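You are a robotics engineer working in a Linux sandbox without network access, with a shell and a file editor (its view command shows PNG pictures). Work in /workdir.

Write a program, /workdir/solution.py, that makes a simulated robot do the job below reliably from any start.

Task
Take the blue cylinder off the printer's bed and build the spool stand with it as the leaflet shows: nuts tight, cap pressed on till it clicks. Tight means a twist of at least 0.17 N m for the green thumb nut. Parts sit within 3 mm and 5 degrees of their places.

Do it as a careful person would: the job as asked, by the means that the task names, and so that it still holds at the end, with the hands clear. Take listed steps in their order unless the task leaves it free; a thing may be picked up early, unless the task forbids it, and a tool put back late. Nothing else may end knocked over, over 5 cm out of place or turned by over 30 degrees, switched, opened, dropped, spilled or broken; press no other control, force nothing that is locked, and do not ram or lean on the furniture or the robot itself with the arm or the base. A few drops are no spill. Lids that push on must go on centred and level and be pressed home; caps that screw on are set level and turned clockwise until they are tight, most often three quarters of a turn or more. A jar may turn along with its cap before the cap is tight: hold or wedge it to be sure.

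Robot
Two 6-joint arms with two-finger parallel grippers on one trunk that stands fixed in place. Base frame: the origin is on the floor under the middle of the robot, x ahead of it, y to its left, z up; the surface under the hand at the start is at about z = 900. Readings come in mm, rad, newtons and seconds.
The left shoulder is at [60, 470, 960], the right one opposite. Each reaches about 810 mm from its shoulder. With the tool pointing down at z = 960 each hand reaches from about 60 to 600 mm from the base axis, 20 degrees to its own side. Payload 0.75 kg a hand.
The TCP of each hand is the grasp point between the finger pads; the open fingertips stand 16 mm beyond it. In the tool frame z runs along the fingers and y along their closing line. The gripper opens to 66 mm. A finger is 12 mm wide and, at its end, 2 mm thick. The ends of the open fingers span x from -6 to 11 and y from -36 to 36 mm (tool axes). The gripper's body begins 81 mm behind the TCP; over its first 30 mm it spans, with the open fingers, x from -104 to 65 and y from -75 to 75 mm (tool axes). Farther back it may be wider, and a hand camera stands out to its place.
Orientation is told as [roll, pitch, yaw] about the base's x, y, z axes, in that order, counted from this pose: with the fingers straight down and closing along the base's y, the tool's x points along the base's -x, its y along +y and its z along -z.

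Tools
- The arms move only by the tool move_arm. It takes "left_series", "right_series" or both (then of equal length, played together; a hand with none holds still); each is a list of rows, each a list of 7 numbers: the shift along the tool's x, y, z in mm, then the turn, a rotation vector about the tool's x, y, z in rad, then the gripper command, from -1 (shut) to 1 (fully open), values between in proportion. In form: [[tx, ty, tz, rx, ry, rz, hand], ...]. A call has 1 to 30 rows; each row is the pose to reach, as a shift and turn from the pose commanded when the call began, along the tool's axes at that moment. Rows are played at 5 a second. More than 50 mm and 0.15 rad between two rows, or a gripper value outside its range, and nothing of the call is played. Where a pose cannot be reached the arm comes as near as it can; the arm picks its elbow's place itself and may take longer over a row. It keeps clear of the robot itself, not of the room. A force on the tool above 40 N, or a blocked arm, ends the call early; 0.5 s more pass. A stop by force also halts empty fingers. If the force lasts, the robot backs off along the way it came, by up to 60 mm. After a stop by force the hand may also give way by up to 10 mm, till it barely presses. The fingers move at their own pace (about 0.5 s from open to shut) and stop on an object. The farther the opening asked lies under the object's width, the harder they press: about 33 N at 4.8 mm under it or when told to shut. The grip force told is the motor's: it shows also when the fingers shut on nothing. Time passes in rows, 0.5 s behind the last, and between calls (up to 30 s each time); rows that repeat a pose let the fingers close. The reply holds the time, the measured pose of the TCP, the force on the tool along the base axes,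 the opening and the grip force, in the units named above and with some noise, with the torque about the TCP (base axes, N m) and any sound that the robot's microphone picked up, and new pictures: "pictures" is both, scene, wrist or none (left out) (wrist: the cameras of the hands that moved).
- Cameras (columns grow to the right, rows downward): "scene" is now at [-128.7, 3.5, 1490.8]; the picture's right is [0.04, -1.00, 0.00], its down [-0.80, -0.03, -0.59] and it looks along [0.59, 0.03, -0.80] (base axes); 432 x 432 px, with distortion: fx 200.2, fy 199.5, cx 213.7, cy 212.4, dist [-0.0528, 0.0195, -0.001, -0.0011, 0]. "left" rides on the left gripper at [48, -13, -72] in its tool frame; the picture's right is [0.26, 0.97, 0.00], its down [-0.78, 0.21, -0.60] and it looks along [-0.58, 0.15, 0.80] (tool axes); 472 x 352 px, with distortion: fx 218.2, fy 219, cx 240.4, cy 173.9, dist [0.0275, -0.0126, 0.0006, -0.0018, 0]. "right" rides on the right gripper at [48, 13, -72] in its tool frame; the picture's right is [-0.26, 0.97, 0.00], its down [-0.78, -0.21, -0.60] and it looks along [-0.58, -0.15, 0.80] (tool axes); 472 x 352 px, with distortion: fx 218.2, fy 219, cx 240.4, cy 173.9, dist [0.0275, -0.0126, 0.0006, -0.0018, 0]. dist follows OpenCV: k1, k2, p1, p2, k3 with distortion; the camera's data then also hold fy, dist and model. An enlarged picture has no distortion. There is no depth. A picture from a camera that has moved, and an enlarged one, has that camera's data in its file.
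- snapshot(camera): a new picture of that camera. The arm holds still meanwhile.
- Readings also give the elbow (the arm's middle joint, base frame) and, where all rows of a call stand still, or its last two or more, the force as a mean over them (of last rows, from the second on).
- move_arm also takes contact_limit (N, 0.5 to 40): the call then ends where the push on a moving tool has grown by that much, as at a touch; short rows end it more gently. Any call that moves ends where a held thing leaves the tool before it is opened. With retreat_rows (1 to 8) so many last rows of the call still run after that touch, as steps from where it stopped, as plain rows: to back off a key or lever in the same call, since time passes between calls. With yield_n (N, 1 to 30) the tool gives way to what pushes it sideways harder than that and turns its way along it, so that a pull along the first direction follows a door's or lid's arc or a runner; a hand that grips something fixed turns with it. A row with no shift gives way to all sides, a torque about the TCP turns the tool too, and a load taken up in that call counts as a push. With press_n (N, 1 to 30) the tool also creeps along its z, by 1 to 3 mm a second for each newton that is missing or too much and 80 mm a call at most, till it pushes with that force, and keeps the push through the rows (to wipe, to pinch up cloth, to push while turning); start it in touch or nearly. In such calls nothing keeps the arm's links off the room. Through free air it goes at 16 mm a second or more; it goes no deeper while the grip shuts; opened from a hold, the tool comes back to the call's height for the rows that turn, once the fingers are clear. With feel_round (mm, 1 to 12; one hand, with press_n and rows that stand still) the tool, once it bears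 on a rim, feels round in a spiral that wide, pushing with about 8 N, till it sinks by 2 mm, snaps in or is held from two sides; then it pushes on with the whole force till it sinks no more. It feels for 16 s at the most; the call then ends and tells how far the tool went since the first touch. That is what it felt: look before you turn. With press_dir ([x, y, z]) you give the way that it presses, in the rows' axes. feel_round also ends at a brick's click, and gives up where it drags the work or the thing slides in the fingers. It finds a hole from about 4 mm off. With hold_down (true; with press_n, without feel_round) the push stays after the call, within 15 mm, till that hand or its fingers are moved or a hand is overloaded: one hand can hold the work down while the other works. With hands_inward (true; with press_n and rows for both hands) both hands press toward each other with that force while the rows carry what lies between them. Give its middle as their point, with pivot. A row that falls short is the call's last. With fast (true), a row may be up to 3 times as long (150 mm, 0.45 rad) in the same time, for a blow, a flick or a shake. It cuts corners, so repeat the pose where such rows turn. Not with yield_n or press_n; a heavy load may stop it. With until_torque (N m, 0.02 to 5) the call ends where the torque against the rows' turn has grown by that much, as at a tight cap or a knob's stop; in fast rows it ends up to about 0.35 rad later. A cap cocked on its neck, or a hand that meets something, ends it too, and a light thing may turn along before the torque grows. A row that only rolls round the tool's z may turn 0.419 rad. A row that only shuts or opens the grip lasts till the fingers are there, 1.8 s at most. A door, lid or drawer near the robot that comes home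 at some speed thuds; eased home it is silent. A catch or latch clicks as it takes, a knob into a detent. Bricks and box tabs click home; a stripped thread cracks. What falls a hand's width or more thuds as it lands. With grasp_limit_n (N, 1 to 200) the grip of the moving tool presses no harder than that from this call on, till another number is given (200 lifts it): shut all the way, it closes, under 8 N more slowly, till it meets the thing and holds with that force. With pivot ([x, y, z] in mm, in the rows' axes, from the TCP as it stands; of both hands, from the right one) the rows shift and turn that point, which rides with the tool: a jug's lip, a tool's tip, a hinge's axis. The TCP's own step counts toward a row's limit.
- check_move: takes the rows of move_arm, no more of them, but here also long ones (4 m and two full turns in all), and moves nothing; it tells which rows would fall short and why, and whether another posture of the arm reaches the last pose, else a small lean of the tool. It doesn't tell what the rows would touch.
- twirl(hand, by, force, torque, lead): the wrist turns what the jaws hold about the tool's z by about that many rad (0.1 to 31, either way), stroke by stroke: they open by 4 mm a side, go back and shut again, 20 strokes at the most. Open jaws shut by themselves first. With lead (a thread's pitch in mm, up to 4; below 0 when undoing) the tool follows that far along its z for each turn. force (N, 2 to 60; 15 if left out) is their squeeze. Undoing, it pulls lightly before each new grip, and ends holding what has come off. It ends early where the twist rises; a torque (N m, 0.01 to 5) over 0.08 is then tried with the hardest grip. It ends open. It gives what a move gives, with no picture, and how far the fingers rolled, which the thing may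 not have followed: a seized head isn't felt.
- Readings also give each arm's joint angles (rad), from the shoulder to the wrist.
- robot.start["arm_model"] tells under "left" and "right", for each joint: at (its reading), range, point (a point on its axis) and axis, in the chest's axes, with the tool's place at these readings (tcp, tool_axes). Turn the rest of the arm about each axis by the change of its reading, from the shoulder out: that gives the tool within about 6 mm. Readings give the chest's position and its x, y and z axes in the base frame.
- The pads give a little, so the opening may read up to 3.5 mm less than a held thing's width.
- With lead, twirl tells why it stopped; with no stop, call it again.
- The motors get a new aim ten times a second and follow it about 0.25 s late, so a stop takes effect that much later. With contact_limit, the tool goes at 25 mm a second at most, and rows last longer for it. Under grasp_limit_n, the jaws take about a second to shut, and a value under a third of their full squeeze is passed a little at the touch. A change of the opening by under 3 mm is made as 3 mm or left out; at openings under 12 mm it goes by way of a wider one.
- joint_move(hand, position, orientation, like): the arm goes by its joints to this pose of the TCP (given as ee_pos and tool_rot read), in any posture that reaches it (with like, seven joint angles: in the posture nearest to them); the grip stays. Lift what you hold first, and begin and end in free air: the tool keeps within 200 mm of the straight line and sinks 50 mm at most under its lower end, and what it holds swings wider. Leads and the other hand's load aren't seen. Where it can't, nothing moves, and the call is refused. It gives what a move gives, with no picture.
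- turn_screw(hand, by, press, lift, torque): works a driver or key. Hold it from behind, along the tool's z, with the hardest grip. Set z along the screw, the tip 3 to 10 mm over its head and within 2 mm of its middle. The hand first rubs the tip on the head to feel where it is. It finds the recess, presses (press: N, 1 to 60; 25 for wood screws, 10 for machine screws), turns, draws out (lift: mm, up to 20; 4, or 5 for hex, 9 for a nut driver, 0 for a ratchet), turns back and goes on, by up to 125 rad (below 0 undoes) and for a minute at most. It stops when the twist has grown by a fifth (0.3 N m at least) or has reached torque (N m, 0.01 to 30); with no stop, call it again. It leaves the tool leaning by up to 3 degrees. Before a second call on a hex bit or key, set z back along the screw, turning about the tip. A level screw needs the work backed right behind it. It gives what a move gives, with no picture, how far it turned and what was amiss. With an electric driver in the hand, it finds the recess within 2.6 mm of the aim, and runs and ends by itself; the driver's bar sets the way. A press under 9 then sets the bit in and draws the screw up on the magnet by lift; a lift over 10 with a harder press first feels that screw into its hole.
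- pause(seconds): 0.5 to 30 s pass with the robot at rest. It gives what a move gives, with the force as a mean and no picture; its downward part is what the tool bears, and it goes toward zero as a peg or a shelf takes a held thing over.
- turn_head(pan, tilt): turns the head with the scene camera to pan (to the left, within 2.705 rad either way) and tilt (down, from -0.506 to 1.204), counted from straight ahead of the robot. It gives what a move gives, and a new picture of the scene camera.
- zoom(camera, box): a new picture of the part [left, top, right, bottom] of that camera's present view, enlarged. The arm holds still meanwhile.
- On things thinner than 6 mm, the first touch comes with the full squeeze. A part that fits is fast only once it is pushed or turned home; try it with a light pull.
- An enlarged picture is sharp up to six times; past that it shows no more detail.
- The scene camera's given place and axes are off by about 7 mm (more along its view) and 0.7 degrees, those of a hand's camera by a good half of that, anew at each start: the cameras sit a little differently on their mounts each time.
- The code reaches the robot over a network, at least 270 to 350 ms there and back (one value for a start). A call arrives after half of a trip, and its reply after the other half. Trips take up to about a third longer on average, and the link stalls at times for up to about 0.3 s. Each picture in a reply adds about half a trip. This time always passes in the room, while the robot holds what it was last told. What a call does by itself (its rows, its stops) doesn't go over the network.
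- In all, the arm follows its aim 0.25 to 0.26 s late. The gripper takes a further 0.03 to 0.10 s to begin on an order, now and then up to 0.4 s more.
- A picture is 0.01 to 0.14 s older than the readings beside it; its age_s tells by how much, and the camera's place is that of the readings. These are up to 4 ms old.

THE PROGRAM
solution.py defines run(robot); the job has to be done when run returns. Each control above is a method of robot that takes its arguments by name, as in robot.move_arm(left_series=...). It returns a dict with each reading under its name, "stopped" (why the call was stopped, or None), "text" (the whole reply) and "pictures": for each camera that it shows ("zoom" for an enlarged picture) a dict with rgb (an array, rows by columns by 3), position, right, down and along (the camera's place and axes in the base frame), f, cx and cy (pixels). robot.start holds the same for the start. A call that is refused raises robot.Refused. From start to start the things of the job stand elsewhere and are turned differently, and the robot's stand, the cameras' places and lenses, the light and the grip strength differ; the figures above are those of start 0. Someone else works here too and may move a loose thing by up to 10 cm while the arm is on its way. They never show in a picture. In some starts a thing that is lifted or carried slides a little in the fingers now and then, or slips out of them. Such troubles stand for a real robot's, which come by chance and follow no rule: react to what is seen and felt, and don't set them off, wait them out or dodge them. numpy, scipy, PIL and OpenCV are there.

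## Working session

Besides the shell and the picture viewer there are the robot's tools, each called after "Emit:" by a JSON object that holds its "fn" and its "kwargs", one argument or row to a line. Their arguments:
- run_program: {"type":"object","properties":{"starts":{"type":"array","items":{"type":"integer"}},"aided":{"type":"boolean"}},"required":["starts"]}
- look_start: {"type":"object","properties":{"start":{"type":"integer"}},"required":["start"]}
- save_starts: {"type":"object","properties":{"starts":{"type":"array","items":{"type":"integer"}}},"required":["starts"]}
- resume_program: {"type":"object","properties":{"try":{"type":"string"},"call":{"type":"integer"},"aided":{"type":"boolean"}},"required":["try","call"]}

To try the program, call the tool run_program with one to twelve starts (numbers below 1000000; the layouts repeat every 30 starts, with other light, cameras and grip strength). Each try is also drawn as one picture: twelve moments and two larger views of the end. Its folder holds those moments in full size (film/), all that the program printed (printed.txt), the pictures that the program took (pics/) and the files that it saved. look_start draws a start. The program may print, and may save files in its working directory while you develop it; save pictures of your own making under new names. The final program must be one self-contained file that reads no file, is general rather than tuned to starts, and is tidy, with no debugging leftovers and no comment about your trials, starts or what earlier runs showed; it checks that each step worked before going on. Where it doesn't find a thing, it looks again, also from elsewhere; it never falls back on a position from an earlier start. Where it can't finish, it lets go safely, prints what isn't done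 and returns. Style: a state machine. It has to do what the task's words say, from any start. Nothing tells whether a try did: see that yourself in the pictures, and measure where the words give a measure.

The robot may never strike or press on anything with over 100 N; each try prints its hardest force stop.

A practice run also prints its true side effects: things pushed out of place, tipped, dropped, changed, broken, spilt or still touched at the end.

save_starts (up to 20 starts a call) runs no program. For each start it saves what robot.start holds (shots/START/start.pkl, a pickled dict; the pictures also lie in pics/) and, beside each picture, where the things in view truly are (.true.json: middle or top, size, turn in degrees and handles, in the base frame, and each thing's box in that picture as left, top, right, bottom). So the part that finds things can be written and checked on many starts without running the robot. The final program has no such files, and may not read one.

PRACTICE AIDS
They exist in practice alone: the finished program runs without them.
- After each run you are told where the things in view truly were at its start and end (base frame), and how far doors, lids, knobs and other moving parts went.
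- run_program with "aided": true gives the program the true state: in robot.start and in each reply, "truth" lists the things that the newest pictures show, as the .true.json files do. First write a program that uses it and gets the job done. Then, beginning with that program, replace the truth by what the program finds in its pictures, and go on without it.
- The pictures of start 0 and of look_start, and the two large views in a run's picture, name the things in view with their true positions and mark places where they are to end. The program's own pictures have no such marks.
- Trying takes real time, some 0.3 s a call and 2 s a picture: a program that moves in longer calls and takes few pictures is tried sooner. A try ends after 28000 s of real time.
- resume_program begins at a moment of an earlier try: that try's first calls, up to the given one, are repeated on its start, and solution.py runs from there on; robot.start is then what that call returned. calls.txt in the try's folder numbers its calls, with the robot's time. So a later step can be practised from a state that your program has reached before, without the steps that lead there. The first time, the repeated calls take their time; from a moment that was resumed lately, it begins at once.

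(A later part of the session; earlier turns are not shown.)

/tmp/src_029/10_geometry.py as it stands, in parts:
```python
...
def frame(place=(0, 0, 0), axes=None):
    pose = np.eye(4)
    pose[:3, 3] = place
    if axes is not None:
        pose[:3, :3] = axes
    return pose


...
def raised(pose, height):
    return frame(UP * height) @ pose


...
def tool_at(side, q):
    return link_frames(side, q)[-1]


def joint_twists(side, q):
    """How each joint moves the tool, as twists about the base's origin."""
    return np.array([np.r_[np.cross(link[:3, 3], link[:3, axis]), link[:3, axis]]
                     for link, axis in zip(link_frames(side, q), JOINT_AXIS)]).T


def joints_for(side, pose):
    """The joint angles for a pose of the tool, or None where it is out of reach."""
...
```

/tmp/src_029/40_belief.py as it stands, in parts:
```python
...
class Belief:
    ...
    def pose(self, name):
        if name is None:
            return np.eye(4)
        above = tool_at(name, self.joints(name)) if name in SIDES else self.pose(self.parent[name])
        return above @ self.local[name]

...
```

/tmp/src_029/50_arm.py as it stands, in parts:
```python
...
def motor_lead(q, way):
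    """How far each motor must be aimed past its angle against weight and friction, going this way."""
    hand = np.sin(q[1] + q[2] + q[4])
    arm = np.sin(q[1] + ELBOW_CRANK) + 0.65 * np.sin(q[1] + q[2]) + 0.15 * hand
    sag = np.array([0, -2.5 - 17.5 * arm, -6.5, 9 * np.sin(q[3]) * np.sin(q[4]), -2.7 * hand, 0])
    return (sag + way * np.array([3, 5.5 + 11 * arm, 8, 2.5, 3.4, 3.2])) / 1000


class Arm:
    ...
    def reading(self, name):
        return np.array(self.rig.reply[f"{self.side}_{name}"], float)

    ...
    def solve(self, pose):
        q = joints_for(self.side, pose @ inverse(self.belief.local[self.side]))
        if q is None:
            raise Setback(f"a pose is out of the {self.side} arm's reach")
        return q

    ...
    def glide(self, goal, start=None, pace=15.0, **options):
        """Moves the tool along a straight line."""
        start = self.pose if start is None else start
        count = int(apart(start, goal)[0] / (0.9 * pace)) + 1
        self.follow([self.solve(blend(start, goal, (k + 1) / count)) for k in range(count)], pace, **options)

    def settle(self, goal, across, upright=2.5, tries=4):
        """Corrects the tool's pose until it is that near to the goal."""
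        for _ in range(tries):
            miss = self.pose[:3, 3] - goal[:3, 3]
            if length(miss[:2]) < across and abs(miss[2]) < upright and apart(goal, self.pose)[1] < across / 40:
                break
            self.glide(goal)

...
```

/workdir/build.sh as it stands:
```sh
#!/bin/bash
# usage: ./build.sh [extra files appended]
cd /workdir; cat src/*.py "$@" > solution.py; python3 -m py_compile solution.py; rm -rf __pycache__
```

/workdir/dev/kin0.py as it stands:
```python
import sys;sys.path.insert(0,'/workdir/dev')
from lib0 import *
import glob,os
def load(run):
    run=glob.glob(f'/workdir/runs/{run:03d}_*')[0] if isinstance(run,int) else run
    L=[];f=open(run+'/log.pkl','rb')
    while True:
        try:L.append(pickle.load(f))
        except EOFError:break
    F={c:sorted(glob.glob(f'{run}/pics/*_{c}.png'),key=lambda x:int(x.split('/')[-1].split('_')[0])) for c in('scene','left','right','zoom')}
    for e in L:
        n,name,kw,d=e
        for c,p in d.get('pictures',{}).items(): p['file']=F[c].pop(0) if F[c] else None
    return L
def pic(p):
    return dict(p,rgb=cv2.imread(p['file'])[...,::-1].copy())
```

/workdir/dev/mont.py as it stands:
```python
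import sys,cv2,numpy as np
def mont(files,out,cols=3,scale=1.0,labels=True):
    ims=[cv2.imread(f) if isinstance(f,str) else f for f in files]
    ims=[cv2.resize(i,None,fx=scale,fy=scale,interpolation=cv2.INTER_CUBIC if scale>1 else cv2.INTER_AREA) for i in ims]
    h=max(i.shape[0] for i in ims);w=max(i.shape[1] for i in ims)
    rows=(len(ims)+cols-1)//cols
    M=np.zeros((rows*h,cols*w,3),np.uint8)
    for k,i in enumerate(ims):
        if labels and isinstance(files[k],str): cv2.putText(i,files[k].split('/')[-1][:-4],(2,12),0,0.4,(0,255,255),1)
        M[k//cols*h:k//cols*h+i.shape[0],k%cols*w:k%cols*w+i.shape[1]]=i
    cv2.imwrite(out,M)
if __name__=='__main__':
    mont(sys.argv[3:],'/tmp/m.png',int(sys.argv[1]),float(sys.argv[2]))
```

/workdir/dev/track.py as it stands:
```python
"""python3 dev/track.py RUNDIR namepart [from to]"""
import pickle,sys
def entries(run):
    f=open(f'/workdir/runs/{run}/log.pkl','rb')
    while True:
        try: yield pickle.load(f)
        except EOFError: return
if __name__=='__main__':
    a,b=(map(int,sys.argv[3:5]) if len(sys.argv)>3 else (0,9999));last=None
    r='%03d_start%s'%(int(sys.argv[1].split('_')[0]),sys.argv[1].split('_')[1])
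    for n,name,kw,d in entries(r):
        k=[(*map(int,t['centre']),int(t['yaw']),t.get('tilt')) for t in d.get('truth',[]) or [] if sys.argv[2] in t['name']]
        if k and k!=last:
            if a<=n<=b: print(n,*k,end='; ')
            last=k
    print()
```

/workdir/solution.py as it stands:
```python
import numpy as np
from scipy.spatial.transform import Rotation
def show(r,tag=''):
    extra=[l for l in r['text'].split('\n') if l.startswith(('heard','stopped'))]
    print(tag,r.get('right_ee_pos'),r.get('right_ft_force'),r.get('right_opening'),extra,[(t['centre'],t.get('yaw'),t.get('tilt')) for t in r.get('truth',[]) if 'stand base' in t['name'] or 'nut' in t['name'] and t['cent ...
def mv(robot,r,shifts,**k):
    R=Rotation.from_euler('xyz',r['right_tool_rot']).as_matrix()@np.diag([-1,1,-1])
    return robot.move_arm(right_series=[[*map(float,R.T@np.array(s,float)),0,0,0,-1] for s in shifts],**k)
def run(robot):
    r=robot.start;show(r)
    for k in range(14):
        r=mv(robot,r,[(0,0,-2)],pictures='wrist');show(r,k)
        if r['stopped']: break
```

```bash
cd /workdir && cat > dev/probe.py <<'EOF'


def show(r,tag=''):
    extra=[l for l in r['text'].split('\n') if l.startswith(('heard','stopped'))]
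    print(tag,r.get('right_ee_pos'),r.get('right_ft_force'),r.get('right_opening'),extra,[(t['centre'],t.get('yaw'),t.get('tilt')) for t in r.get('truth',[]) if 'stand base' in t['name'] or 'nut' in t['name'] and t['centre'][1]<-100])
def rig_of(robot,side='right'):
    robot.start['pictures']={}
    rig=Rig(robot);arm=rig.arms[side];q=arm.joints
    F,Tq=arm.reading('ft_force'),arm.reading('wrist_torque')*1000
    load=-np.r_[F,Tq+np.cross(arm.pose[:3,3],F)]
    arm.command=tool_at(side,arm.aim(q,0)+load@joint_twists(side,q)/STIFFNESS);arm.grip=0
    return rig,arm
def run(robot):
    rig,arm=rig_of(robot);p=arm.pose;show(robot.start)
    try:
        for a,b in STAGES:
            arm.glide(raised(p,b),raised(p,a),pace=5,push=0);show(rig.reply);show(robot.zoom(camera='right',box=[150,110,330,245]))
    except Setback as e: show(rig.reply)
EOF
./build.sh dev/probe.py; echo "STAGES=[(-1.5,-13.5),(-13.5,-19.5)]" >> solution.py
```

```text
(no output)
```

Emit:
{"fn": "resume_program", "kwargs": {
  "try": "030_start123",
  "call": 211,
  "aided": true
}}

```text
start 123: the program ran to its end; ended at 466 s after 4 calls; force stops 0; side effects: st base is still touched; st nut0 is still touched; picture: runs/034_start123/film.png
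truly, at the start (base frame, mm): spool stand base middle [416.0, -120.0, 931.0], turned 92.0 degrees; blue cylinder middle [779.0, -367.0, 1061.0], turned 32.0 degrees; cone clamp middle [536.0, -391.0, 925.0], turned -133.0 degrees; platter bearing middle [349.0, -271.0, 906.0], turned 103.0 degrees; spool platter middle [404.0, 118.0, 926.0], turned -88.0 degrees; green thumb nut middle [515.0, -226.0, 907.0], turned -45.0 degrees; green thumb nut middle [308.0, -103.0, 907.0], turned 66.0 degrees; end cap middle [501.0, 161.0, 910.0], turned 4.0 degrees; sanding block middle [605.0, 140.0, 915.0], turned -32.0 degrees; open glue pot middle [570.0, -115.0, 909.0], turned -90.0 degrees; foam glue dabber middle [615.0, -175.0, 925.0]; sponge middle [635.0, -5.0, 916.0]; spool stand leaflet middle [400.0, 420.0, 1033.0], turned -90.0 degrees; cable chain middle [705.0, -363.0, 1229.0], slid to 0.0 (shut 0.0, open 52.0)
truly, at the end (base frame, mm): spool stand base middle [410.0, -122.0, 931.0], turned 91.0 degrees; blue cylinder middle [410.0, -122.0, 982.0], turned 73.0 degrees; cone clamp middle [410.0, -122.0, 939.0], turned -89.0 degrees; platter bearing middle [349.0, -271.0, 906.0], turned 103.0 degrees; spool platter middle [404.0, 118.0, 926.0], turned -88.0 degrees; green thumb nut middle [409.0, -194.0, 959.0], turned -1.0 degrees; green thumb nut middle [409.0, -60.0, 953.0], turned 59.0 degrees; end cap middle [501.0, 161.0, 910.0], turned 4.0 degrees; open glue pot middle [570.0, -115.0, 909.0], turned -90.0 degrees; foam glue dabber middle [615.0, -175.0, 925.0]; sponge middle [635.0, -5.0, 916.0]; support scrap middle [701.0, -94.0, 905.0], turned -20.0 degrees; sanding block middle [605.0, 140.0, 915.0], turned -32.0 degrees; print bed middle [747.0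, -422.0, 984.0], slid to 150.0 (shut 0.0, open 150.0); laptop lid middle [784.0, 4.0, 1022.0], turned to 123.0 degrees (shut 0.0, open 135.0); cable chain middle [705.0, -363.0, 1229.0], slid to 0.0 (shut 0.0, open 52.0)
truly, parts that move: cable chain slides from 0 (shut) to 52 (open) mm: 0 at the start, 0 to 0 on the way, 0 at the end; print bed slides from 0 (shut) to 150 (open) mm: 150 at the start, 150 to 150 on the way, 150 at the end; laptop lid turns from 0 (shut) to 135 (open) degrees: 123 at the start, 123 to 123 on the way, 123 at the end
 [415.6, -176.9, 994.4] [-6.7, -6.5, -2.2] 23.9 [] [([415.0, -120.0, 931.0], 92.0, 0), ([417.0, -182.0, 977.0], -18.0, 2)]
 [411.6, -185.7, 972.1] [4.9, 3.9, 13.2] 23.2 [] [([410.0, -122.0, 931.0], 91.0, 0), ([410.0, -191.0, 963.0], 1.0, 59)]
 None None None [] [([410.0, -122.0, 931.0], 91.0, 0), ([410.0, -191.0, 963.0], 1.0, 60)]
 [411.7, -188.0, 966.0] [-0.3, 0.4, 8.7] 22.5 [] [([410.0, -122.0, 931.0], 91.0, 0), ([410.0, -194.0, 960.0], -1.0, 83)]
 None None None [] [([410.0, -122.0, 931.0], 91.0, 0), ([410.0, -194.0, 959.0], -1.0, 85)]
```

```bash
cd /workdir && ./build.sh && cd dev && cat core.py && cat > cmdest.py <<'EOF'
from core import *
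import pickle,glob
X=[];Y=[];Q=[]
for run in glob.glob('../runs/029_*'):
    f=open(run+'/log.pkl','rb');last=None
    while True:
        try: n,name,kw,d=pickle.load(f)
        except EOFError: break
        if name=='move_arm': last=d
        if name=='cmd' and kw['free'] and kw['side']=='right':
            s=kw['side'];q=kw['read'];c=joints_for(s,kw['command'])
            if c is None or abs(c-q).max()>.1 or q[4]<.5: continue
            F,Tq=np.array(last[s+'_ft_force']),np.array(last[s+'_wrist_torque'])*1000
            X.append(-np.r_[F,Tq+np.cross(tool_at(s,q)[:3,3],F)]@joint_twists(s,q)/STIFFNESS);Y.append(c-q-motor_lead(q,0));Q.append(q)
X,Y=np.array(X)*1000,np.array(Y)*1000
for j in range(6):
    p=np.polyfit(X[:,j],Y[:,j],1);print(j,p.round(2),np.std(Y[:,j]-np.polyval(p,X[:,j])).round(2),X[:,j].std().round(2),Y[:,j].std().round(2))
EOF
python3 cmdest.py
```

```text
import glob,pickle,json,sys,time,os
for _f in sorted(glob.glob(os.environ.get('SRC','/workdir/src')+'/*.py')): exec(compile(open(_f).read(),_f,'exec'))
from kin0 import load,pic
from mont import mont
np.set_printoptions(precision=1,suppress=True,linewidth=200)
TN={'base':'spool stand base','cylinder':'blue cylinder','clamp':'cone clamp','bearing':'platter bearing','platter':'spool platter','nut':'green thumb nut','cap':'end cap','leaflet':'spool stand leaflet','printer':'open glue pot'}
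def given(p): return frame(p['position'],Rotation.from_matrix(np.array([p['right'],p['down'],p['along']]).T).as_matrix())
def draw(b,v,names=None,sc=2):
    im=cv2.resize(v.rgb[...,::-1],None,fx=sc,fy=sc,interpolation=cv2.INTER_CUBIC)
    for n in names or b.things():
        o=Outline(v,shape_of(n),b.relative(n,v.camera)[0],b.others_in(v,n,b.place(n)))
        for x,y in ((o.pixels+.5)*sc-.5).astype(int): im[y:y+2,x:x+2]=(255,255,0)
    return im
0 [0.  0.1] 2.48 27.21 2.6
1 [ 0.  10.6] 17.51 5.24 17.51
2 [ 0.6 -0.6] 6.08 13.04 9.67
3 [-0.   0.5] 3.79 27.09 3.8
4 [-0.1  0.2] 5.46 60.12 6.19
5 [ 0.1 -1.1] 4.43 3.01 4.44
```

```bash
cd /workdir && cat > dev/probe.py <<'EOF'


def show(r,tag=''):
    extra=[l for l in r['text'].split('\n') if l.startswith(('heard','stopped'))]
    print(tag,r.get('right_ee_pos'),r.get('right_ft_force'),r.get('right_opening'),extra,[(t['centre'],t.get('yaw'),t.get('tilt')) for t in r.get('truth',[]) if 'stand base' in t['name'] or 'nut' in t['name'] and t['centre'][1]<-100])
def run(robot):
    robot.start['pictures']={}
    rig=Rig(robot);arm=rig.arms['right'];p=arm.pose;arm.grip=0;arm.adrift=True
    arm.command=tool_at('right',arm.aim(arm.joints,0))
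    for k in range(2):
        arm.glide(raised(p,35));arm.glide(raised(p,10))
        way=np.clip((arm.solve(raised(p,10))-arm.solve(raised(p,22)))/.0008,-1,1)
        arm.command=tool_at('right',arm.aim(arm.joints,way))
    arm.adrift=False
    arm.settle(raised(p,-1),.6,tries=8);show(rig.reply)
    p=frame(OFF)@p
    try:
        for a,b in STAGES:
            arm.glide(raised(p,b),raised(p,a),pace=5,push=0);show(rig.reply)
    except Setback as e: show(rig.reply)
EOF
./build.sh dev/probe.py; echo "OFF=(0,0,0);STAGES=[(-1.5,-13.5),(-13.5,-19.5)]" >> solution.py
```

```text
(no output)
```

Emit:
{"fn": "resume_program", "kwargs": {
  "try": "030_start123",
  "call": 211,
  "aided": true
}}

```text
start 123: the program ran to its end; ended at 475 s after 9 calls; force stops 0; side effects: st nut0 is still touched; picture: runs/035_start123/film.png
truly, at the start (base frame, mm): spool stand base middle [416.0, -120.0, 931.0], turned 92.0 degrees; blue cylinder middle [779.0, -367.0, 1061.0], turned 32.0 degrees; cone clamp middle [536.0, -391.0, 925.0], turned -133.0 degrees; platter bearing middle [349.0, -271.0, 906.0], turned 103.0 degrees; spool platter middle [404.0, 118.0, 926.0], turned -88.0 degrees; green thumb nut middle [515.0, -226.0, 907.0], turned -45.0 degrees; green thumb nut middle [308.0, -103.0, 907.0], turned 66.0 degrees; end cap middle [501.0, 161.0, 910.0], turned 4.0 degrees; sanding block middle [605.0, 140.0, 915.0], turned -32.0 degrees; open glue pot middle [570.0, -115.0, 909.0], turned -90.0 degrees; foam glue dabber middle [615.0, -175.0, 925.0]; sponge middle [635.0, -5.0, 916.0]; spool stand leaflet middle [400.0, 420.0, 1033.0], turned -90.0 degrees; cable chain middle [705.0, -363.0, 1229.0], slid to 0.0 (shut 0.0, open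 52.0)
truly, at the end (base frame, mm): spool stand base middle [415.0, -120.0, 931.0], turned 92.0 degrees; blue cylinder middle [415.0, -120.0, 982.0], turned 75.0 degrees; cone clamp middle [415.0, -120.0, 939.0], turned -88.0 degrees; platter bearing middle [349.0, -271.0, 906.0], turned 103.0 degrees; spool platter middle [404.0, 118.0, 926.0], turned -88.0 degrees; green thumb nut middle [417.0, -182.0, 959.0], turned -17.0 degrees; green thumb nut middle [413.0, -58.0, 953.0], turned 45.0 degrees; end cap middle [501.0, 161.0, 910.0], turned 4.0 degrees; open glue pot middle [570.0, -115.0, 909.0], turned -90.0 degrees; foam glue dabber middle [615.0, -175.0, 925.0]; sponge middle [635.0, -5.0, 916.0]; support scrap middle [701.0, -94.0, 905.0], turned -20.0 degrees; sanding block middle [605.0, 140.0, 915.0], turned -32.0 degrees; print bed middle [747.0, -422.0, 984.0], slid to 150.0 (shut 0.0, open 150.0); laptop lid middle [784.0, 4.0, 1022.0], turned to 123.0 degrees (shut 0.0, open 135.0); cable chain middle [705.0, -363.0, 1229.0], slid to 0.0 (shut 0.0, open 52.0)
truly, parts that move: cable chain slides from 0 (shut) to 52 (open) mm: 0 at the start, 0 to 0 on the way, 0 at the end; print bed slides from 0 (shut) to 150 (open) mm: 150 at the start, 150 to 150 on the way, 150 at the end; laptop lid turns from 0 (shut) to 135 (open) degrees: 123 at the start, 123 to 123 on the way, 123 at the end
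 [415.6, -176.8, 992.0] [9.0, 8.8, 2.5] 23.9 [] [([415.0, -120.0, 931.0], 92.0, 0), ([417.0, -182.0, 974.0], -18.0, 2)]
 [416.0, -176.3, 981.4] [0.4, 0.5, 8.7] 23.9 [] [([415.0, -120.0, 931.0], 92.0, 0), ([418.0, -182.0, 964.0], -18.0, 2)]
 [415.8, -175.9, 976.6] [0.3, -0.2, 15.1] 23.9 [] [([415.0, -120.0, 931.0], 92.0, 0), ([417.0, -182.0, 959.0], -17.0, 0)]
```

```bash
cd /workdir && python3 - <<'EOF'
s=open('dev/probe.py').read()
s=s[:s.index("    p=frame(OFF)@p")]+'''    rng=np.random.default_rng(SEED)
    def nut(r): return next((t for t in r['truth'] if 'nut' in t['name'] and t['centre'][1]<-100),None)
    try:
        for k in range(30):
            a=rng.uniform(0,6.3);off=np.array([np.cos(a),np.sin(a),0])*RAD*rng.uniform(.5,1);g=frame(off)@p
            arm.glide(raised(g,-DEEP),raised(g,-1.5),pace=5,push=0);r=rig.reply;t=nut(r)
            print(off[:2].round(1),(arm.pose-p)[:3,3].round(1),np.round(r['right_ft_force']),t['centre'][2],t['tilt'])
            if t['tilt']>12 or t['tilt']==0 and t['centre'][2]<961: break
            arm.glide(raised(arm.pose,13),push=0);arm.settle(raised(p,-1),.6)
    except Setback as e: show(rig.reply)
'''
open('dev/probe.py','w').write(s)
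EOF
./build.sh dev/probe.py; echo "SEED=0;RAD=1.0;DEEP=13.5" >> solution.py
```

```text
(no output)
```

Emit:
{"fn": "resume_program", "kwargs": {
  "try": "030_start123",
  "call": 211,
  "aided": true
}}

```text
start 123: the program ran to its end; ended at 651 s after 120 calls; force stops 0; side effects: st nut0 is still touched; picture: runs/036_start123/film.png
truly, at the start (base frame, mm): spool stand base middle [416.0, -120.0, 931.0], turned 92.0 degrees; blue cylinder middle [779.0, -367.0, 1061.0], turned 32.0 degrees; cone clamp middle [536.0, -391.0, 925.0], turned -133.0 degrees; platter bearing middle [349.0, -271.0, 906.0], turned 103.0 degrees; spool platter middle [404.0, 118.0, 926.0], turned -88.0 degrees; green thumb nut middle [515.0, -226.0, 907.0], turned -45.0 degrees; green thumb nut middle [308.0, -103.0, 907.0], turned 66.0 degrees; end cap middle [501.0, 161.0, 910.0], turned 4.0 degrees; sanding block middle [605.0, 140.0, 915.0], turned -32.0 degrees; open glue pot middle [570.0, -115.0, 909.0], turned -90.0 degrees; foam glue dabber middle [615.0, -175.0, 925.0]; sponge middle [635.0, -5.0, 916.0]; spool stand leaflet middle [400.0, 420.0, 1033.0], turned -90.0 degrees; cable chain middle [705.0, -363.0, 1229.0], slid to 0.0 (shut 0.0, open 52.0)
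truly, at the end (base frame, mm): spool stand base middle [415.0, -120.0, 931.0], turned 92.0 degrees; blue cylinder middle [415.0, -120.0, 982.0], turned 75.0 degrees; cone clamp middle [415.0, -120.0, 939.0], turned -88.0 degrees; platter bearing middle [349.0, -271.0, 906.0], turned 103.0 degrees; spool platter middle [404.0, 118.0, 926.0], turned -88.0 degrees; green thumb nut middle [416.0, -182.0, 976.0], turned -4.0 degrees; green thumb nut middle [413.0, -58.0, 953.0], turned 45.0 degrees; end cap middle [501.0, 161.0, 910.0], turned 4.0 degrees; open glue pot middle [570.0, -115.0, 909.0], turned -90.0 degrees; foam glue dabber middle [615.0, -175.0, 925.0]; sponge middle [635.0, -5.0, 916.0]; support scrap middle [701.0, -94.0, 905.0], turned -20.0 degrees; sanding block middle [605.0, 140.0, 915.0], turned -32.0 degrees; print bed middle [747.0, -422.0, 984.0], slid to 150.0 (shut 0.0, open 150.0); laptop lid middle [784.0, 4.0, 1022.0], turned to 123.0 degrees (shut 0.0, open 135.0); cable chain middle [705.0, -363.0, 1229.0], slid to 0.0 (shut 0.0, open 52.0)
truly, parts that move: cable chain slides from 0 (shut) to 52 (open) mm: 0 at the start, 0 to 0 on the way, 0 at the end; print bed slides from 0 (shut) to 150 (open) mm: 150 at the start, 150 to 150 on the way, 150 at the end; laptop lid turns from 0 (shut) to 135 (open) degrees: 123 at the start, 123 to 123 on the way, 123 at the end
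 [415.8, -176.7, 992.6] [-0.5, -1.4, -6.3] 23.9 [] [([415.0, -120.0, 931.0], 92.0, 0), ([417.0, -182.0, 975.0], 4.0, 2)]
[-0.4 -0.5] [  0.2   0.2 -13.3] [1. 2. 5.] 964.0 2
[0.5 0.1] [ 1.8  0.2 -7.9] [ 1.  1. 11.] 969.0 4
[ 0.4 -0.9] [  0.2   0.4 -13.4] [2. 2. 6.] 964.0 5
[-0.7 -0.5] [ -0.    0.2 -13.6] [2. 3. 5.] 963.0 5
[-0.9 -0.3] [ -0.4   0.2 -13.4] [2. 3. 4.] 964.0 3
[ 0.2 -0.5] [  0.3   0.1 -14.3] [2. 1. 5.] 963.0 3
[ 0.3 -0.4] [  0.4   0.  -14.2] [1. 2. 5.] 963.0 3
[-0.1 -0.6] [  0.3   0.1 -14.9] [1. 1. 5.] 962.0 3
[ 0.5 -0.6] [  1.1   0.6 -13.5] [1. 3. 6.] 964.0 10
[-0.2  0.7] [  0.7   0.6 -13.8] [2. 2. 5.] 963.0 10
[0.6 0.1] [  0.6   0.5 -14.4] [0. 2. 6.] 963.0 8
[-0.4 -0.7] [  0.1   0.5 -14.4] [2. 2. 5.] 963.0 8
[-0.5 -0.5] [ -0.2   0.7 -13.5] [4. 2. 5.] 964.0 7
[ 1. -0.] [ 2.2  1.5 -9.4] [ 3.  3. 15.] 968.0 10
[-0.3 -0.8] [  1.1   0.7 -12.9] [1. 2. 5.] 965.0 11
[-0.3 -0.6] [  0.9   0.4 -11.7] [1. 4. 6.] 966.0 11
[0.6 0.6] [  0.8   1.3 -13.8] [1. 2. 4.] 964.0 11
[-0.6 -0.1] [  0.2   1.1 -10.5] [4. 3. 7.] 967.0 11
[-0.9  0.1] [  0.1   0.8 -11.5] [4. 4. 6.] 966.0 11
[ 0.6 -0.3] [  0.6   0.8 -12.3] [2. 2. 6.] 965.0 11
[-0.6 -0.3] [  0.3   0.6 -11.6] [1. 2. 4.] 966.0 11
[-0.6 -0.4] [  0.4   0.7 -11.8] [2. 3. 6.] 966.0 11
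[-0.7  0.6] [  0.1   1.1 -11.6] [4. 3. 5.] 966.0 11
[0.1 0.8] [  0.4   0.9 -13.2] [0. 3. 6.] 964.0 11
[0.8 0.5] [  0.7   1.5 -13.1] [2. 2. 4.] 964.0 11
[ 0.2 -0.6] [  0.3   0.3 -10.9] [3. 5. 6.] 967.0 10
[ 0.4 -0.4] [  0.6   0.2 -10.6] [2. 2. 5.] 967.0 11
[-0.3  0.5] [ -0.1   0.8 -12.5] [2. 2. 5.] 965.0 11
[-0.9  0.3] [ -0.3   0.9 -13.2] [4. 3. 5.] 964.0 11
[0.1 0.5] [  0.3   0.5 -13.3] [1. 2. 6.] 964.0 11
```

```bash
cd /workdir && ./build.sh; cat dev/nutyaw.py; cat dev/slides.py; python3 dev/slides.py $(ls runs | grep ^029) 2>&1 | cut -c1-170 | head -60
```

```text
import pickle,sys,numpy as np,re
def entries(run):
    f=open(f'/workdir/runs/{run}/log.pkl','rb')
    while True:
        try: yield pickle.load(f)
        except EOFError: return
for run in sys.argv[1:]:
    tw={int(l.split()[0]):float(l.split()[3]) for l in open(f'/workdir/runs/{run}/trace.txt') if len(l.split())>3 and l.split()[2]=='twist'}
    tr={};state=None;gf=0;base=None
    for n,name,kw,d in entries(run):
        if name=='state': state=kw['state'];continue
        gf=max(gf,d.get('left_gripper_force',0),d.get('right_gripper_force',0))
        for t in d.get('truth',[]) or []:
            if t['name']=='spool stand base': base=t
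        for t in d.get('truth',[]) or []:
            if 'nut' in t['name'] and 950<t['centre'][2]<961 and state in('check','steady','spin','tighten','recover') and base:
                dx=np.array(t['centre'][:2])-base['centre'][:2]
                k=int(np.sign(dx@[np.cos(np.radians(base['yaw'])),np.sin(np.radians(base['yaw']))]))
                y=t['yaw']-base['yaw']
                if k not in tr: tr[k]=dict(last=y,tot=0,seq=[],first=y,lo=-1e9,hi=1e9,all=[])
                e=tr[k];dy=(e['last']-y+60)%360-60;e['tot']+=dy;e['last']=y
                z=t['centre'][2];e['lo']=max(e['lo'],(z-.5-959.5)*360+e['tot']);e['hi']=min(e['hi'],(z+.5-959.5)*360+e['tot'] if e['tot']>60 else 1e9)
                if dy: e['all'].append(int(dy))
                if n in tw and name=='move_arm' and k==list(tr)[-1]: e['seq'].append(f"{e['tot']:.0f}({tw[n]:.2f})")
    print(run,'grip',gf)
    for k,e in tr.items(): print('  ',k,'offset',e['lo'],e['hi'],'first steps',e['all'][:5],'tot',e['tot'],' '.join(e['seq']))
import sys,glob,os,numpy as np
from scipy.spatial.transform import Rotation as R
from track import entries
TN={'cylinder':'blue cylinder','clamp':'cone clamp','bearing':'platter bearing','platter':'spool platter','nut':'green thumb nut','cap':'end cap'}
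for r in sorted(sum((glob.glob(f'/workdir/runs/{a}_start*') for a in sys.argv[1:]),[])):
    r=os.path.basename(r);out=[];last=None
    for n,name,kw,d in entries(r):
        if name=='state': state=kw['state'];kind=kw['steps'][kw['step']]['kind']
        if name!='move_arm' or state not in('take','bring','fit'): continue
        side='left' if 'left_series' in kw else 'right'
        if d.get('stopped') and 'left the tool' in d['stopped']: out.append(f'OUT:{kind}@{state}{n}');last=None;continue
        if kw[side+'_series'][-1][6]>-.99 or d[side+'_opening']<10: last=None;continue
        p=np.array(d[side+'_ee_pos']);M=R.from_euler('xyz',d[side+'_tool_rot']).as_matrix()@np.diag([-1,1,-1])
        ts=[t for t in d['truth'] if t['name']==TN[kind]]
        if not ts: continue
        t=min(ts,key=lambda t:np.linalg.norm(p-t['centre']));loc=M.T@(t['centre']-p)
        if last is not None and np.linalg.norm(loc-last)>(4 if state!='bring' else 9): out.append(f'{kind}@{state}{n}:{(loc-last).round().astype(int)}')
        last=loc
    print(r[1:],*out)
```

```bash
cd /workdir/dev && python3 slides.py 022 024 025 027 029 2>&1 | cut -c1-200
```

```text
22_start11 OUT:clamp@bring64 clamp@take82:[3 6 6] clamp@fit94:[4 2 4]
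22_start15 cylinder@take39:[8 1 3]
22_start16 nut@bring172:[ -7   2 -10]
22_start17 clamp@bring65:[ 17 -21  19] clamp@bring66:[ 3 10  3] cap@bring330:[7 5 5]
22_start18 cylinder@take39:[ 0  1 -5]
22_start19 clamp@bring61:[ -1 -13  15]
22_start2 clamp@bring64:[7 0 7] OUT:platter@bring317
22_start22 clamp@bring64:[13 -9  6] clamp@bring65:[5 8 2]
22_start23
22_start24 platter@bring328:[-6 -5 -6] cap@bring352:[ -8  -8 -10]
22_start4
22_start6 OUT:platter@bring341
24_start17 clamp@bring64:[ 16 -14  18] clamp@bring65:[4 9 2] cap@bring349:[6 5 5]
24_start31 clamp@bring62:[ -2  11 -11]
24_start33 clamp@bring62:[ 1  7 -7] cap@bring386:[17  4 11]
24_start35
24_start37 clamp@bring62:[ -7   8 -10] cap@bring350:[-9 -6 -4]
24_start38
24_start39 cylinder@take38:[10  2  2]
24_start40
24_start42 clamp@bring63:[5 4 7]
24_start43 clamp@bring62:[ -4  15 -18]
24_start44 clamp@bring62:[7 1 7]
24_start50 clamp@take62:[14 -8 12]
25_start17 cylinder@take39:[ 4  3 17] cylinder@bring41:[  4 -12   5] clamp@bring65:[ 15 -14  17] clamp@bring66:[4 9 3] cap@bring374:[8 5 6]
25_start33 cylinder@bring41:[-6 -3 -8] clamp@bring62:[ 2  7 -6] clamp@fit66:[ 1 -4  0] cap@bring356:[16  6 10]
25_start36
25_start37 clamp@bring100:[-5  5 -8] cap@bring399:[-9 -6 -4]
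25_start41 cylinder@take38:[8 0 2] clamp@bring63:[ 6 -7 11] OUT:platter@take311
25_start42
25_start50
25_start51
25_start54 platter@bring316:[-7 -5 -6]
25_start55
25_start57 clamp@bring63:[-10   0 -12] platter@bring354:[-7 -5 -6]
25_start72 clamp@fit79:[4 6 7] clamp@bring122:[12  5 14] clamp@bring162:[11  6 13] clamp@fit173:[-2 -1 -4] clamp@take195:[ 0 -6  4] clamp@fit206:[ 4 -4  4]
27_start37 clamp@bring62:[ -7   7 -11] platter@take340:[13  0 18] cap@bring365:[-9 -7 -4]
27_start42
27_start45
27_start46 clamp@bring76:[  5 -13  18] clamp@bring77:[ 8 10  4] clamp@fit81:[-1  4 -1]
27_start47 clamp@bring65:[ 15 -15  18] clamp@bring66:[5 9 3] clamp@fit75:[-3  1 -2] cap@bring374:[6 5 6]
27_start48 clamp@bring62:[ 1 -8  8]
27_start49 clamp@bring64:[ -2 -15  15]
27_start50
27_start52 clamp@bring61:[15 -9  8] clamp@fit76:[-3  1 -3] nut@bring99:[ 0  0 10]
27_start53
27_start56 clamp@bring63:[-1 -5 11]
27_start72
29_start10
29_start101 clamp@bring62:[ 5 -5 10] OUT:platter@take305
29_start107 clamp@bring63:[15 -3 15] cap@bring350:[7 6 5]
29_start11 clamp@bring76:[ 6 -5 10]
29_start13 clamp@bring85:[ -2  13 -18]
29_start14
29_start2 clamp@bring63:[7 0 7]
29_start25
29_start28 cylinder@bring41:[  2 -10  -6] clamp@bring65:[ 9 -6 -1]
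29_start29 cylinder@bring42:[-3 -7 -6] clamp@bring65:[  8  19 -15]
29_start6 clamp@bring61:[  4 -13   7]
29_start9
```

```bash
cd /workdir/runs/030_start118/pics && sed -n 30,125p ../calls.txt | awk '{printf "%s:%s%s ", $1, $2, substr($4,1,1)}'; echo; ls | grep png | sed -n 14,48p | tr '\n' ' '; python3 ../../../dev/mont.py 5 0.62 $(ls | grep png | sed -n 16,35p)
```

```text
30:75.9m 31:76.3z 32:81.1m 33:81.5z 34:85.0m 35:85.4z 36:87.1m 37:88.4m 38:90.4m 39:92.3m 40:96.2m 41:96.6z 42:102.4m 43:102.9z 44:103.5z 45:105.8m 46:107.7m 47:108.1z 48:108.7z 49:110.6m 50:112.1m 51:114.8m 52:118.2m 53:121.5m 54:124.8m 55:126.2m 56:128.2m 57:130.0m 58:130.4z 59:131.0z 60:133.3m 61:135.3m 62:135.6z 63:136.2z 64:138.2m 65:139.7m 66:142.2m 67:145.5m 68:148.8m 69:152.2m 70:153.4m 71:155.3m 72:157.1m 73:157.5z 74:158.1z 75:160.4m 76:162.3m 77:162.7z 78:163.3z 79:165.2m 80:167.1m 81:170.5m 82:173.8m 83:177.2m 84:178.3m 85:180.4m 86:180.8z 87:181.4z 88:186.7m 89:187.1z 90:190.1m 91:191.6m 92:193.8m 93:200.6m 94:201.7j 95:202.1z 96:203.8z 97:204.5z 98:205.1z 99:208.4z 100:216.4m 101:216.8z 102:219.2m 103:219.6z 104:221.2m 105:222.7m 106:224.9m 107:225.3z 108:232.4m 109:232.8z 110:233.4z 111:235.5m 112:237.5m 113:237.8z 114:238.4z 115:240.2m 116:242.1m 117:243.7m 118:246.0m 119:246.4z 120:247.1z 121:253.8m 122:254.2z 123:256.6m 124:257.0z 125:258.7m 
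022_zoom.png 024_zoom.png 031_zoom.png 033_zoom.png 036_zoom.png 038_zoom.png 041_zoom.png 044_zoom.png 046_zoom.png 054_zoom.png 057_zoom.png 058_zoom.png 061_zoom.png 063_zoom.png 076_zoom.png 077_zoom.png 081_zoom.png 082_zoom.png 094_zoom.png 095_zoom.png 099_zoom.png 100_zoom.png 109_zoom.png 110_zoom.png 113_zoom.png 120_zoom.png 121_zoom.png 122_zoom.png 123_zoom.png 124_zoom.png 127_zoom.png 129_zoom.png 133_zoom.png 136_zoom.png 137_zoom.png 
```

View /tmp/m.png

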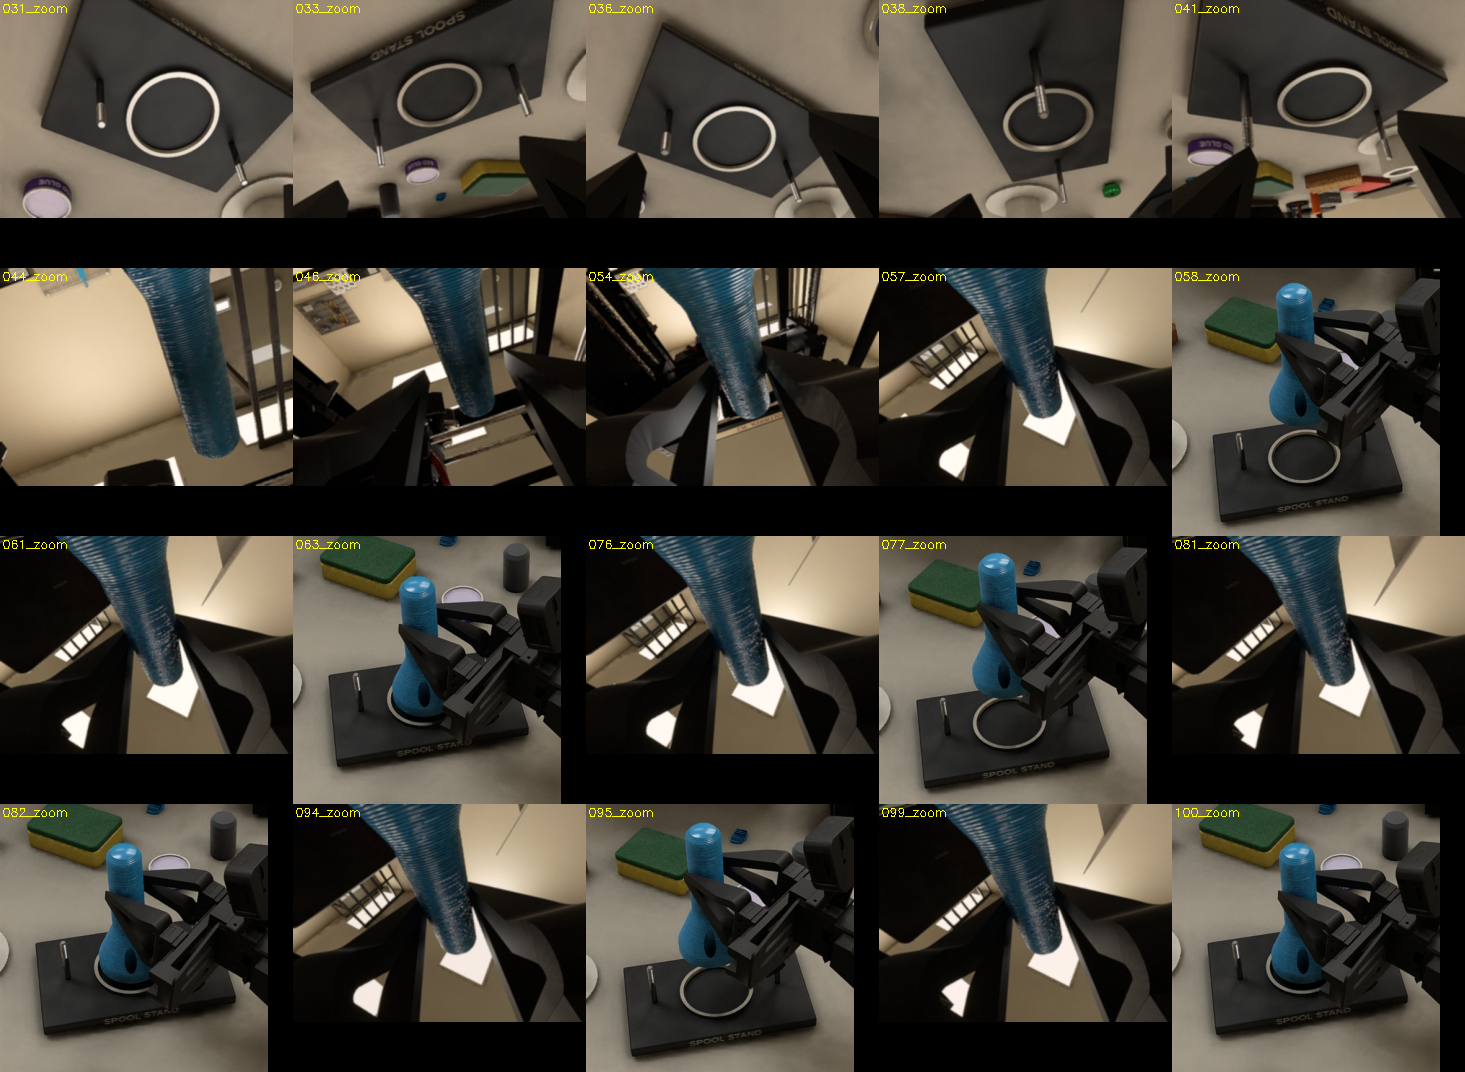

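```bash
cd /workdir && grep -h "STATE take cylinder\|lowered .* of 14" runs/029_*/trace.txt runs/027_*/trace.txt | grep -A1 "take cyl" | grep -v "^--" | cut -c13-110 | paste - - | awk '{$1=$2=$3=$4=$5=$6="";print}'; awk '/STATE fit cylinder/,/STATE check/' runs/029_start28/trace.txt | cut -c1-170; sed -n '/^FINGER/,/^def finger_faces/p' src/10_geometry.py | head -70; cat > solution.py <<'EOF'
import numpy as np
def show(r):
    print([l for l in r['text'].split('truth')[0].split('\n') if l.startswith('right_')])
    for t in r.get('truth',[]):
        if any(k in t['name'] for k in('stand base','cylinder')): print('  ',t['name'],t['centre'],t.get('yaw'),t.get('tilt'))
def run(robot):
    show(robot.start)
    show(robot.zoom(camera='scene',box=[170,185,242,257]))
EOF
```

```text
      right cylinder cost1.4 lean1.70 h106 hd1 sw0.00 real101 lowered 13.8 of 14.0
      right cylinder cost0.3 lean1.70 h106 hd0 sw0.00 real101 lowered 14.4 of 14.0
      right cylinder cost1.0 lean1.70 h106 hd0 sw0.00 real100 lowered 14.8 of 14.0
      right cylinder cost0.4 lean1.70 h106 hd0 sw0.00 real97 lowered 15.3 of 14.0
      right cylinder cost0.2 lean1.60 h92 hd0 sw0.00 real102 STATE take cylinder in the ring right cylinder cost0.1 lean1.60 h106 hd0 sw0.00 real117
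      cylinder in the ring right cylinder cost0.0 lean1.60 h92 hd0 sw0.00 real104
      cylinder in the ring right cylinder cost0.0 lean1.70 h106 hd0 sw0.00 real95
      cylinder in the ring right cylinder cost0.0 lean1.70 h106 hd0 sw0.00 real97
      cylinder in the ring right cylinder cost4.1 lean1.70 h92 hd1 sw0.00 real100
      cylinder in the ring right cylinder cost0.0 lean1.70 h106 hd0 sw0.00 real103
      cylinder in the ring right cylinder cost0.0 lean1.70 h106 hd0 sw0.00 real102
      cylinder in the ring right cylinder cost0.0 lean1.70 h106 hd0 sw0.00 real102
      cylinder in the ring right cylinder cost4.9 lean1.70 h92 hd0 sw0.00 real122
      cylinder in the ring right cylinder cost0.0 lean1.60 h106 hd0 sw0.00 real122
      cylinder in the ring right cylinder cost5.9 lean1.70 h92 hd1 sw0.00 real113
      cylinder in the ring right cylinder cost0.0 lean1.60 h106 hd0 sw0.00 real119
      cylinder in the ring right cylinder cost0.8 lean1.70 h106 hd0 sw0.00 real123
      cylinder in the ring right cylinder cost1.2 lean1.70 h92 hd0 sw0.00 real109
      cylinder in the ring right cylinder cost0.1 lean1.70 h106 hd0 sw0.00 real125
      cylinder in the ring right cylinder cost1.0 lean1.70 h92 hd0 sw0.00 real120
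      cylinder in the ring right cylinder cost0.0 lean1.70 h106 hd0 sw0.00 real118
      cylinder in the ring right cylinder cost2.4 lean1.70 h106 hd0 sw0.00 real115
      cylinder in the ring right cylinder cost0.0 lean1.70 h106 hd0 sw0.00 real118
      cylinder in the ring right cylinder cost0.0 lean1.60 h92 hd0 sw0.00 real120
     
  41   92.8 STATE fit cylinder in the ring  real131
  43   92.8   see r cylinder ok q0.69 s0.45 c20 e[-4.5 -4.5  0.5] tilt2/1
  43   92.8   see s cylinder ok q0.80 s0.65 c31 e[-2.4 -4.2  1.1] tilt1/1
  43   92.8   see r cylinder ok q0.71 s0.45 c20 e[-2.4 -4.2  1.1] tilt1/1
  43   92.8   see s cylinder ok q0.82 s0.65 c31 e[-2.4 -4.2  1.1] tilt1/1
  43   92.8   see r base NO q0.00 s0.00 c0 e[-3.5 -2.3  0.5] tilt0/0
  43   92.8   see s base ok q0.91 s0.72 c23 e[-3.1 -3.3  0.5] tilt0/0
  44   95.7   go r [ 420.9   62.1 1062.7] miss[-1.2  0.4 -2.5] dq[ 4  1  4 10  2 -8] F[2 1 4] Tz0.05 o28.1
  45   97.3   go r [ 420.9   62.1 1062.7] miss[ 0.1 -0.1 -0.6] dq[1 0 0 5 3 1] F[-1 -1 -5] Tz-0.06 o28.1
  46   99.5   go r [ 420.9   62.2 1016.7] miss[-1.8 -0.6  1.4] dq[ 1 -9  7 -5  7  3] F[2 3 4] Tz-0.02 o28.1
  48   99.5   see r cylinder ok q0.69 s0.45 c20 e[-3.1 -3.4  1.3] tilt1/1
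  48   99.5   see s cylinder ok q0.82 s0.64 c33 e[-3.  -3.2  1.2] tilt0/1
  48   99.5   see r cylinder ok q0.68 s0.45 c20 e[-3.  -3.2  1.2] tilt0/1
  48   99.5   see s cylinder ok q0.80 s0.64 c32 e[-3.  -3.2  1.2] tilt0/1
  48   99.5   see r base NO q0.00 s0.00 c0 e[-3.  -3.2  0.5] tilt0/0
  48   99.5   see s base ok q0.80 s0.48 c19 e[-3.  -3.3  0.5] tilt0/0
  49  102.1   go r [ 421.2   62.5 1014.9] miss[-1.  -1.2 -0.6] dq[ 1 -5  8  1  3 -3] F[-6 -8  2] Tz0.05 o28.1
  50  103.3   go r [ 421.2   62.5 1014.9] miss[ 0.3 -0.  -0.8] dq[ 0  3 -1  2 -4  0] F[-7 -9  2] Tz-0.03 o28.1
  51  105.2   go r [ 421.2   62.5 1002.9] miss[0.1 0.2 6.3] dq[ 0 -7 -4  2 -2  1] F[0 1 6] Tz-0.08 o28.1
  52  108.5   go r [ 421.2   62.5 1002.9] miss[0.2 0.2 3.1] dq[-1 -4 -2 -4  1  6] F[ 4  6 -4] Tz0.03 o28.1
  52  108.5   lowered 15.1 of 14.0
  53  109.9   grip r 41.1 -> 41.0 0.0
  54  111.8   go r [ 393.4   21.6 1000. ] miss[ 1.5 -0.1  0.2] dq[-3  1 -4 -5  2  2] F[ 5 10 -5] Tz-0.03 o41.0
  54  111.8 STATE check cylinder in the ring  real157
FINGER_BALLS = np.array([(x, y, z, radius) for *xs, y, z, radius in (
    (-3, 7, 1, 12.3, 4), (-5, 8, 3, 3, 5), (-6, 8, 5, -8, 7), (-8, 9, 7, -21, 9), (-10, 10, 9, -36, 12),
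    (-11, 11, 10, -53, 13), (-10, 10, 10, -70, 13)) for x in xs], float)
PALM_BALLS = np.array([(x, y, -97, 16) for x in (-13, 13) for y in range(-60, 61, 20)]
                      + [(x, y, z, 22) for x, z in ((-83, -103), (-52, -116)) for y in (-13, 13)]
                      + [(51, y, -78, 14) for y in (-13, 13)]
                      + [(0, 0, z, 36) for z in (-135, -168, -200)], float)


def finger_faces(opening):
```

Emit:
{"fn": "resume_program", "kwargs": {
  "try": "030_start118",
  "call": 54,
  "aided": true
}}

```text
start 118: the program ran to its end; ended at 126 s after 1 calls; force stops 0; side effects: blue cylinder is still touched; picture: runs/037_start118/film.png
truly, at the start (base frame, mm): spool stand base middle [426.0, 67.0, 931.0], turned 102.0 degrees; blue cylinder middle [783.0, -220.0, 1061.0], turned 108.0 degrees; cone clamp middle [504.0, -232.0, 925.0], turned 72.0 degrees; platter bearing middle [280.0, 88.0, 906.0], turned 98.0 degrees; spool platter middle [450.0, 243.0, 926.0], turned -100.0 degrees; green thumb nut middle [327.0, 221.0, 907.0], turned 71.0 degrees; green thumb nut middle [371.0, -116.0, 907.0], turned -49.0 degrees; end cap middle [434.0, -106.0, 910.0], turned 57.0 degrees; open glue pot middle [570.0, 35.0, 909.0], turned -90.0 degrees; foam glue dabber middle [615.0, -25.0, 925.0]; sponge middle [635.0, 145.0, 916.0]; sanding block middle [605.0, 290.0, 915.0], turned -32.0 degrees
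truly, at the end (base frame, mm): spool stand base middle [426.0, 67.0, 931.0], turned 102.0 degrees; blue cylinder middle [428.0, 69.0, 987.0], turned 153.0 degrees; cone clamp middle [504.0, -232.0, 925.0], turned 72.0 degrees; platter bearing middle [280.0, 88.0, 906.0], turned 98.0 degrees; spool platter middle [450.0, 243.0, 926.0], turned -100.0 degrees; green thumb nut middle [327.0, 221.0, 907.0], turned 71.0 degrees; green thumb nut middle [371.0, -116.0, 907.0], turned -49.0 degrees; end cap middle [434.0, -106.0, 910.0], turned 57.0 degrees; open glue pot middle [570.0, 35.0, 909.0], turned -90.0 degrees; foam glue dabber middle [615.0, -25.0, 925.0]; sponge middle [635.0, 145.0, 916.0]; support scrap middle [701.0, 56.0, 905.0], turned -20.0 degrees; sanding block middle [605.0, 290.0, 915.0], turned -32.0 degrees; laptop lid middle [784.0, 154.0, 1022.0], turned to 123.0 degrees (shut 0.0, open 135.0); printed base plate middle [630.0, 450.0, 909.0], turned -86.0 degrees
truly, parts that move: printer purge button slides from 0 (shut) to 2 (open) mm: -0 at the start, -0 to -0 on the way, -0 at the end; printer stop button slides from 0 (shut) to 2 (open) mm: -0 at the start, -0 to -0 on the way, -0 at the end; printer heat button slides from 0 (shut) to 2 (open) mm: -0 at the start, -0 to -0 on the way, -0 at the end; printer bed out button slides from 0 (shut) to 2 (open) mm: -0 at the start, -0 to -0 on the way, -0 at the end; printer print button slides from 0 (shut) to 2 (open) mm: -0 at the start, -0 to -0 on the way, -0 at the end; laptop lid turns from 0 (shut) to 135 (open) degrees: 123 at the start, 123 to 123 on the way, 123 at the end; cable chain slides from 0 (shut) to 52 (open) mm: 0 at the start, 0 to 0 on the way, 0 at the end; print bed slides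 from 0 (shut) to 150 (open) mm: 150 at the start, 150 to 150 on the way, 150 at the end
['right_ee_pos: [417.5, 61.3, 1022.8]', 'right_tool_rot: [3.119, -1.375, -2.152]', 'right_ft_force: [7.0, 10.5, -1.9]', 'right_wrist_torque: [-0.15, -0.03, 0.07]', 'right_opening: 29.7', 'right_gripper_force: 33.7', 'right_joint angles: [0.983, 0.585, 0.0, 1.688, 0.021, -0.897, -0.012]', 'right_elbow: [179.0, -291.1, 1176.9]']
   spool stand base [426.0, 67.0, 931.0] 102.0 0
   blue cylinder [428.0, 69.0, 987.0] 153.0 1
[]
   spool stand base [426.0, 67.0, 931.0] 102.0 0
   blue cylinder [428.0, 69.0, 987.0] 153.0 1
```

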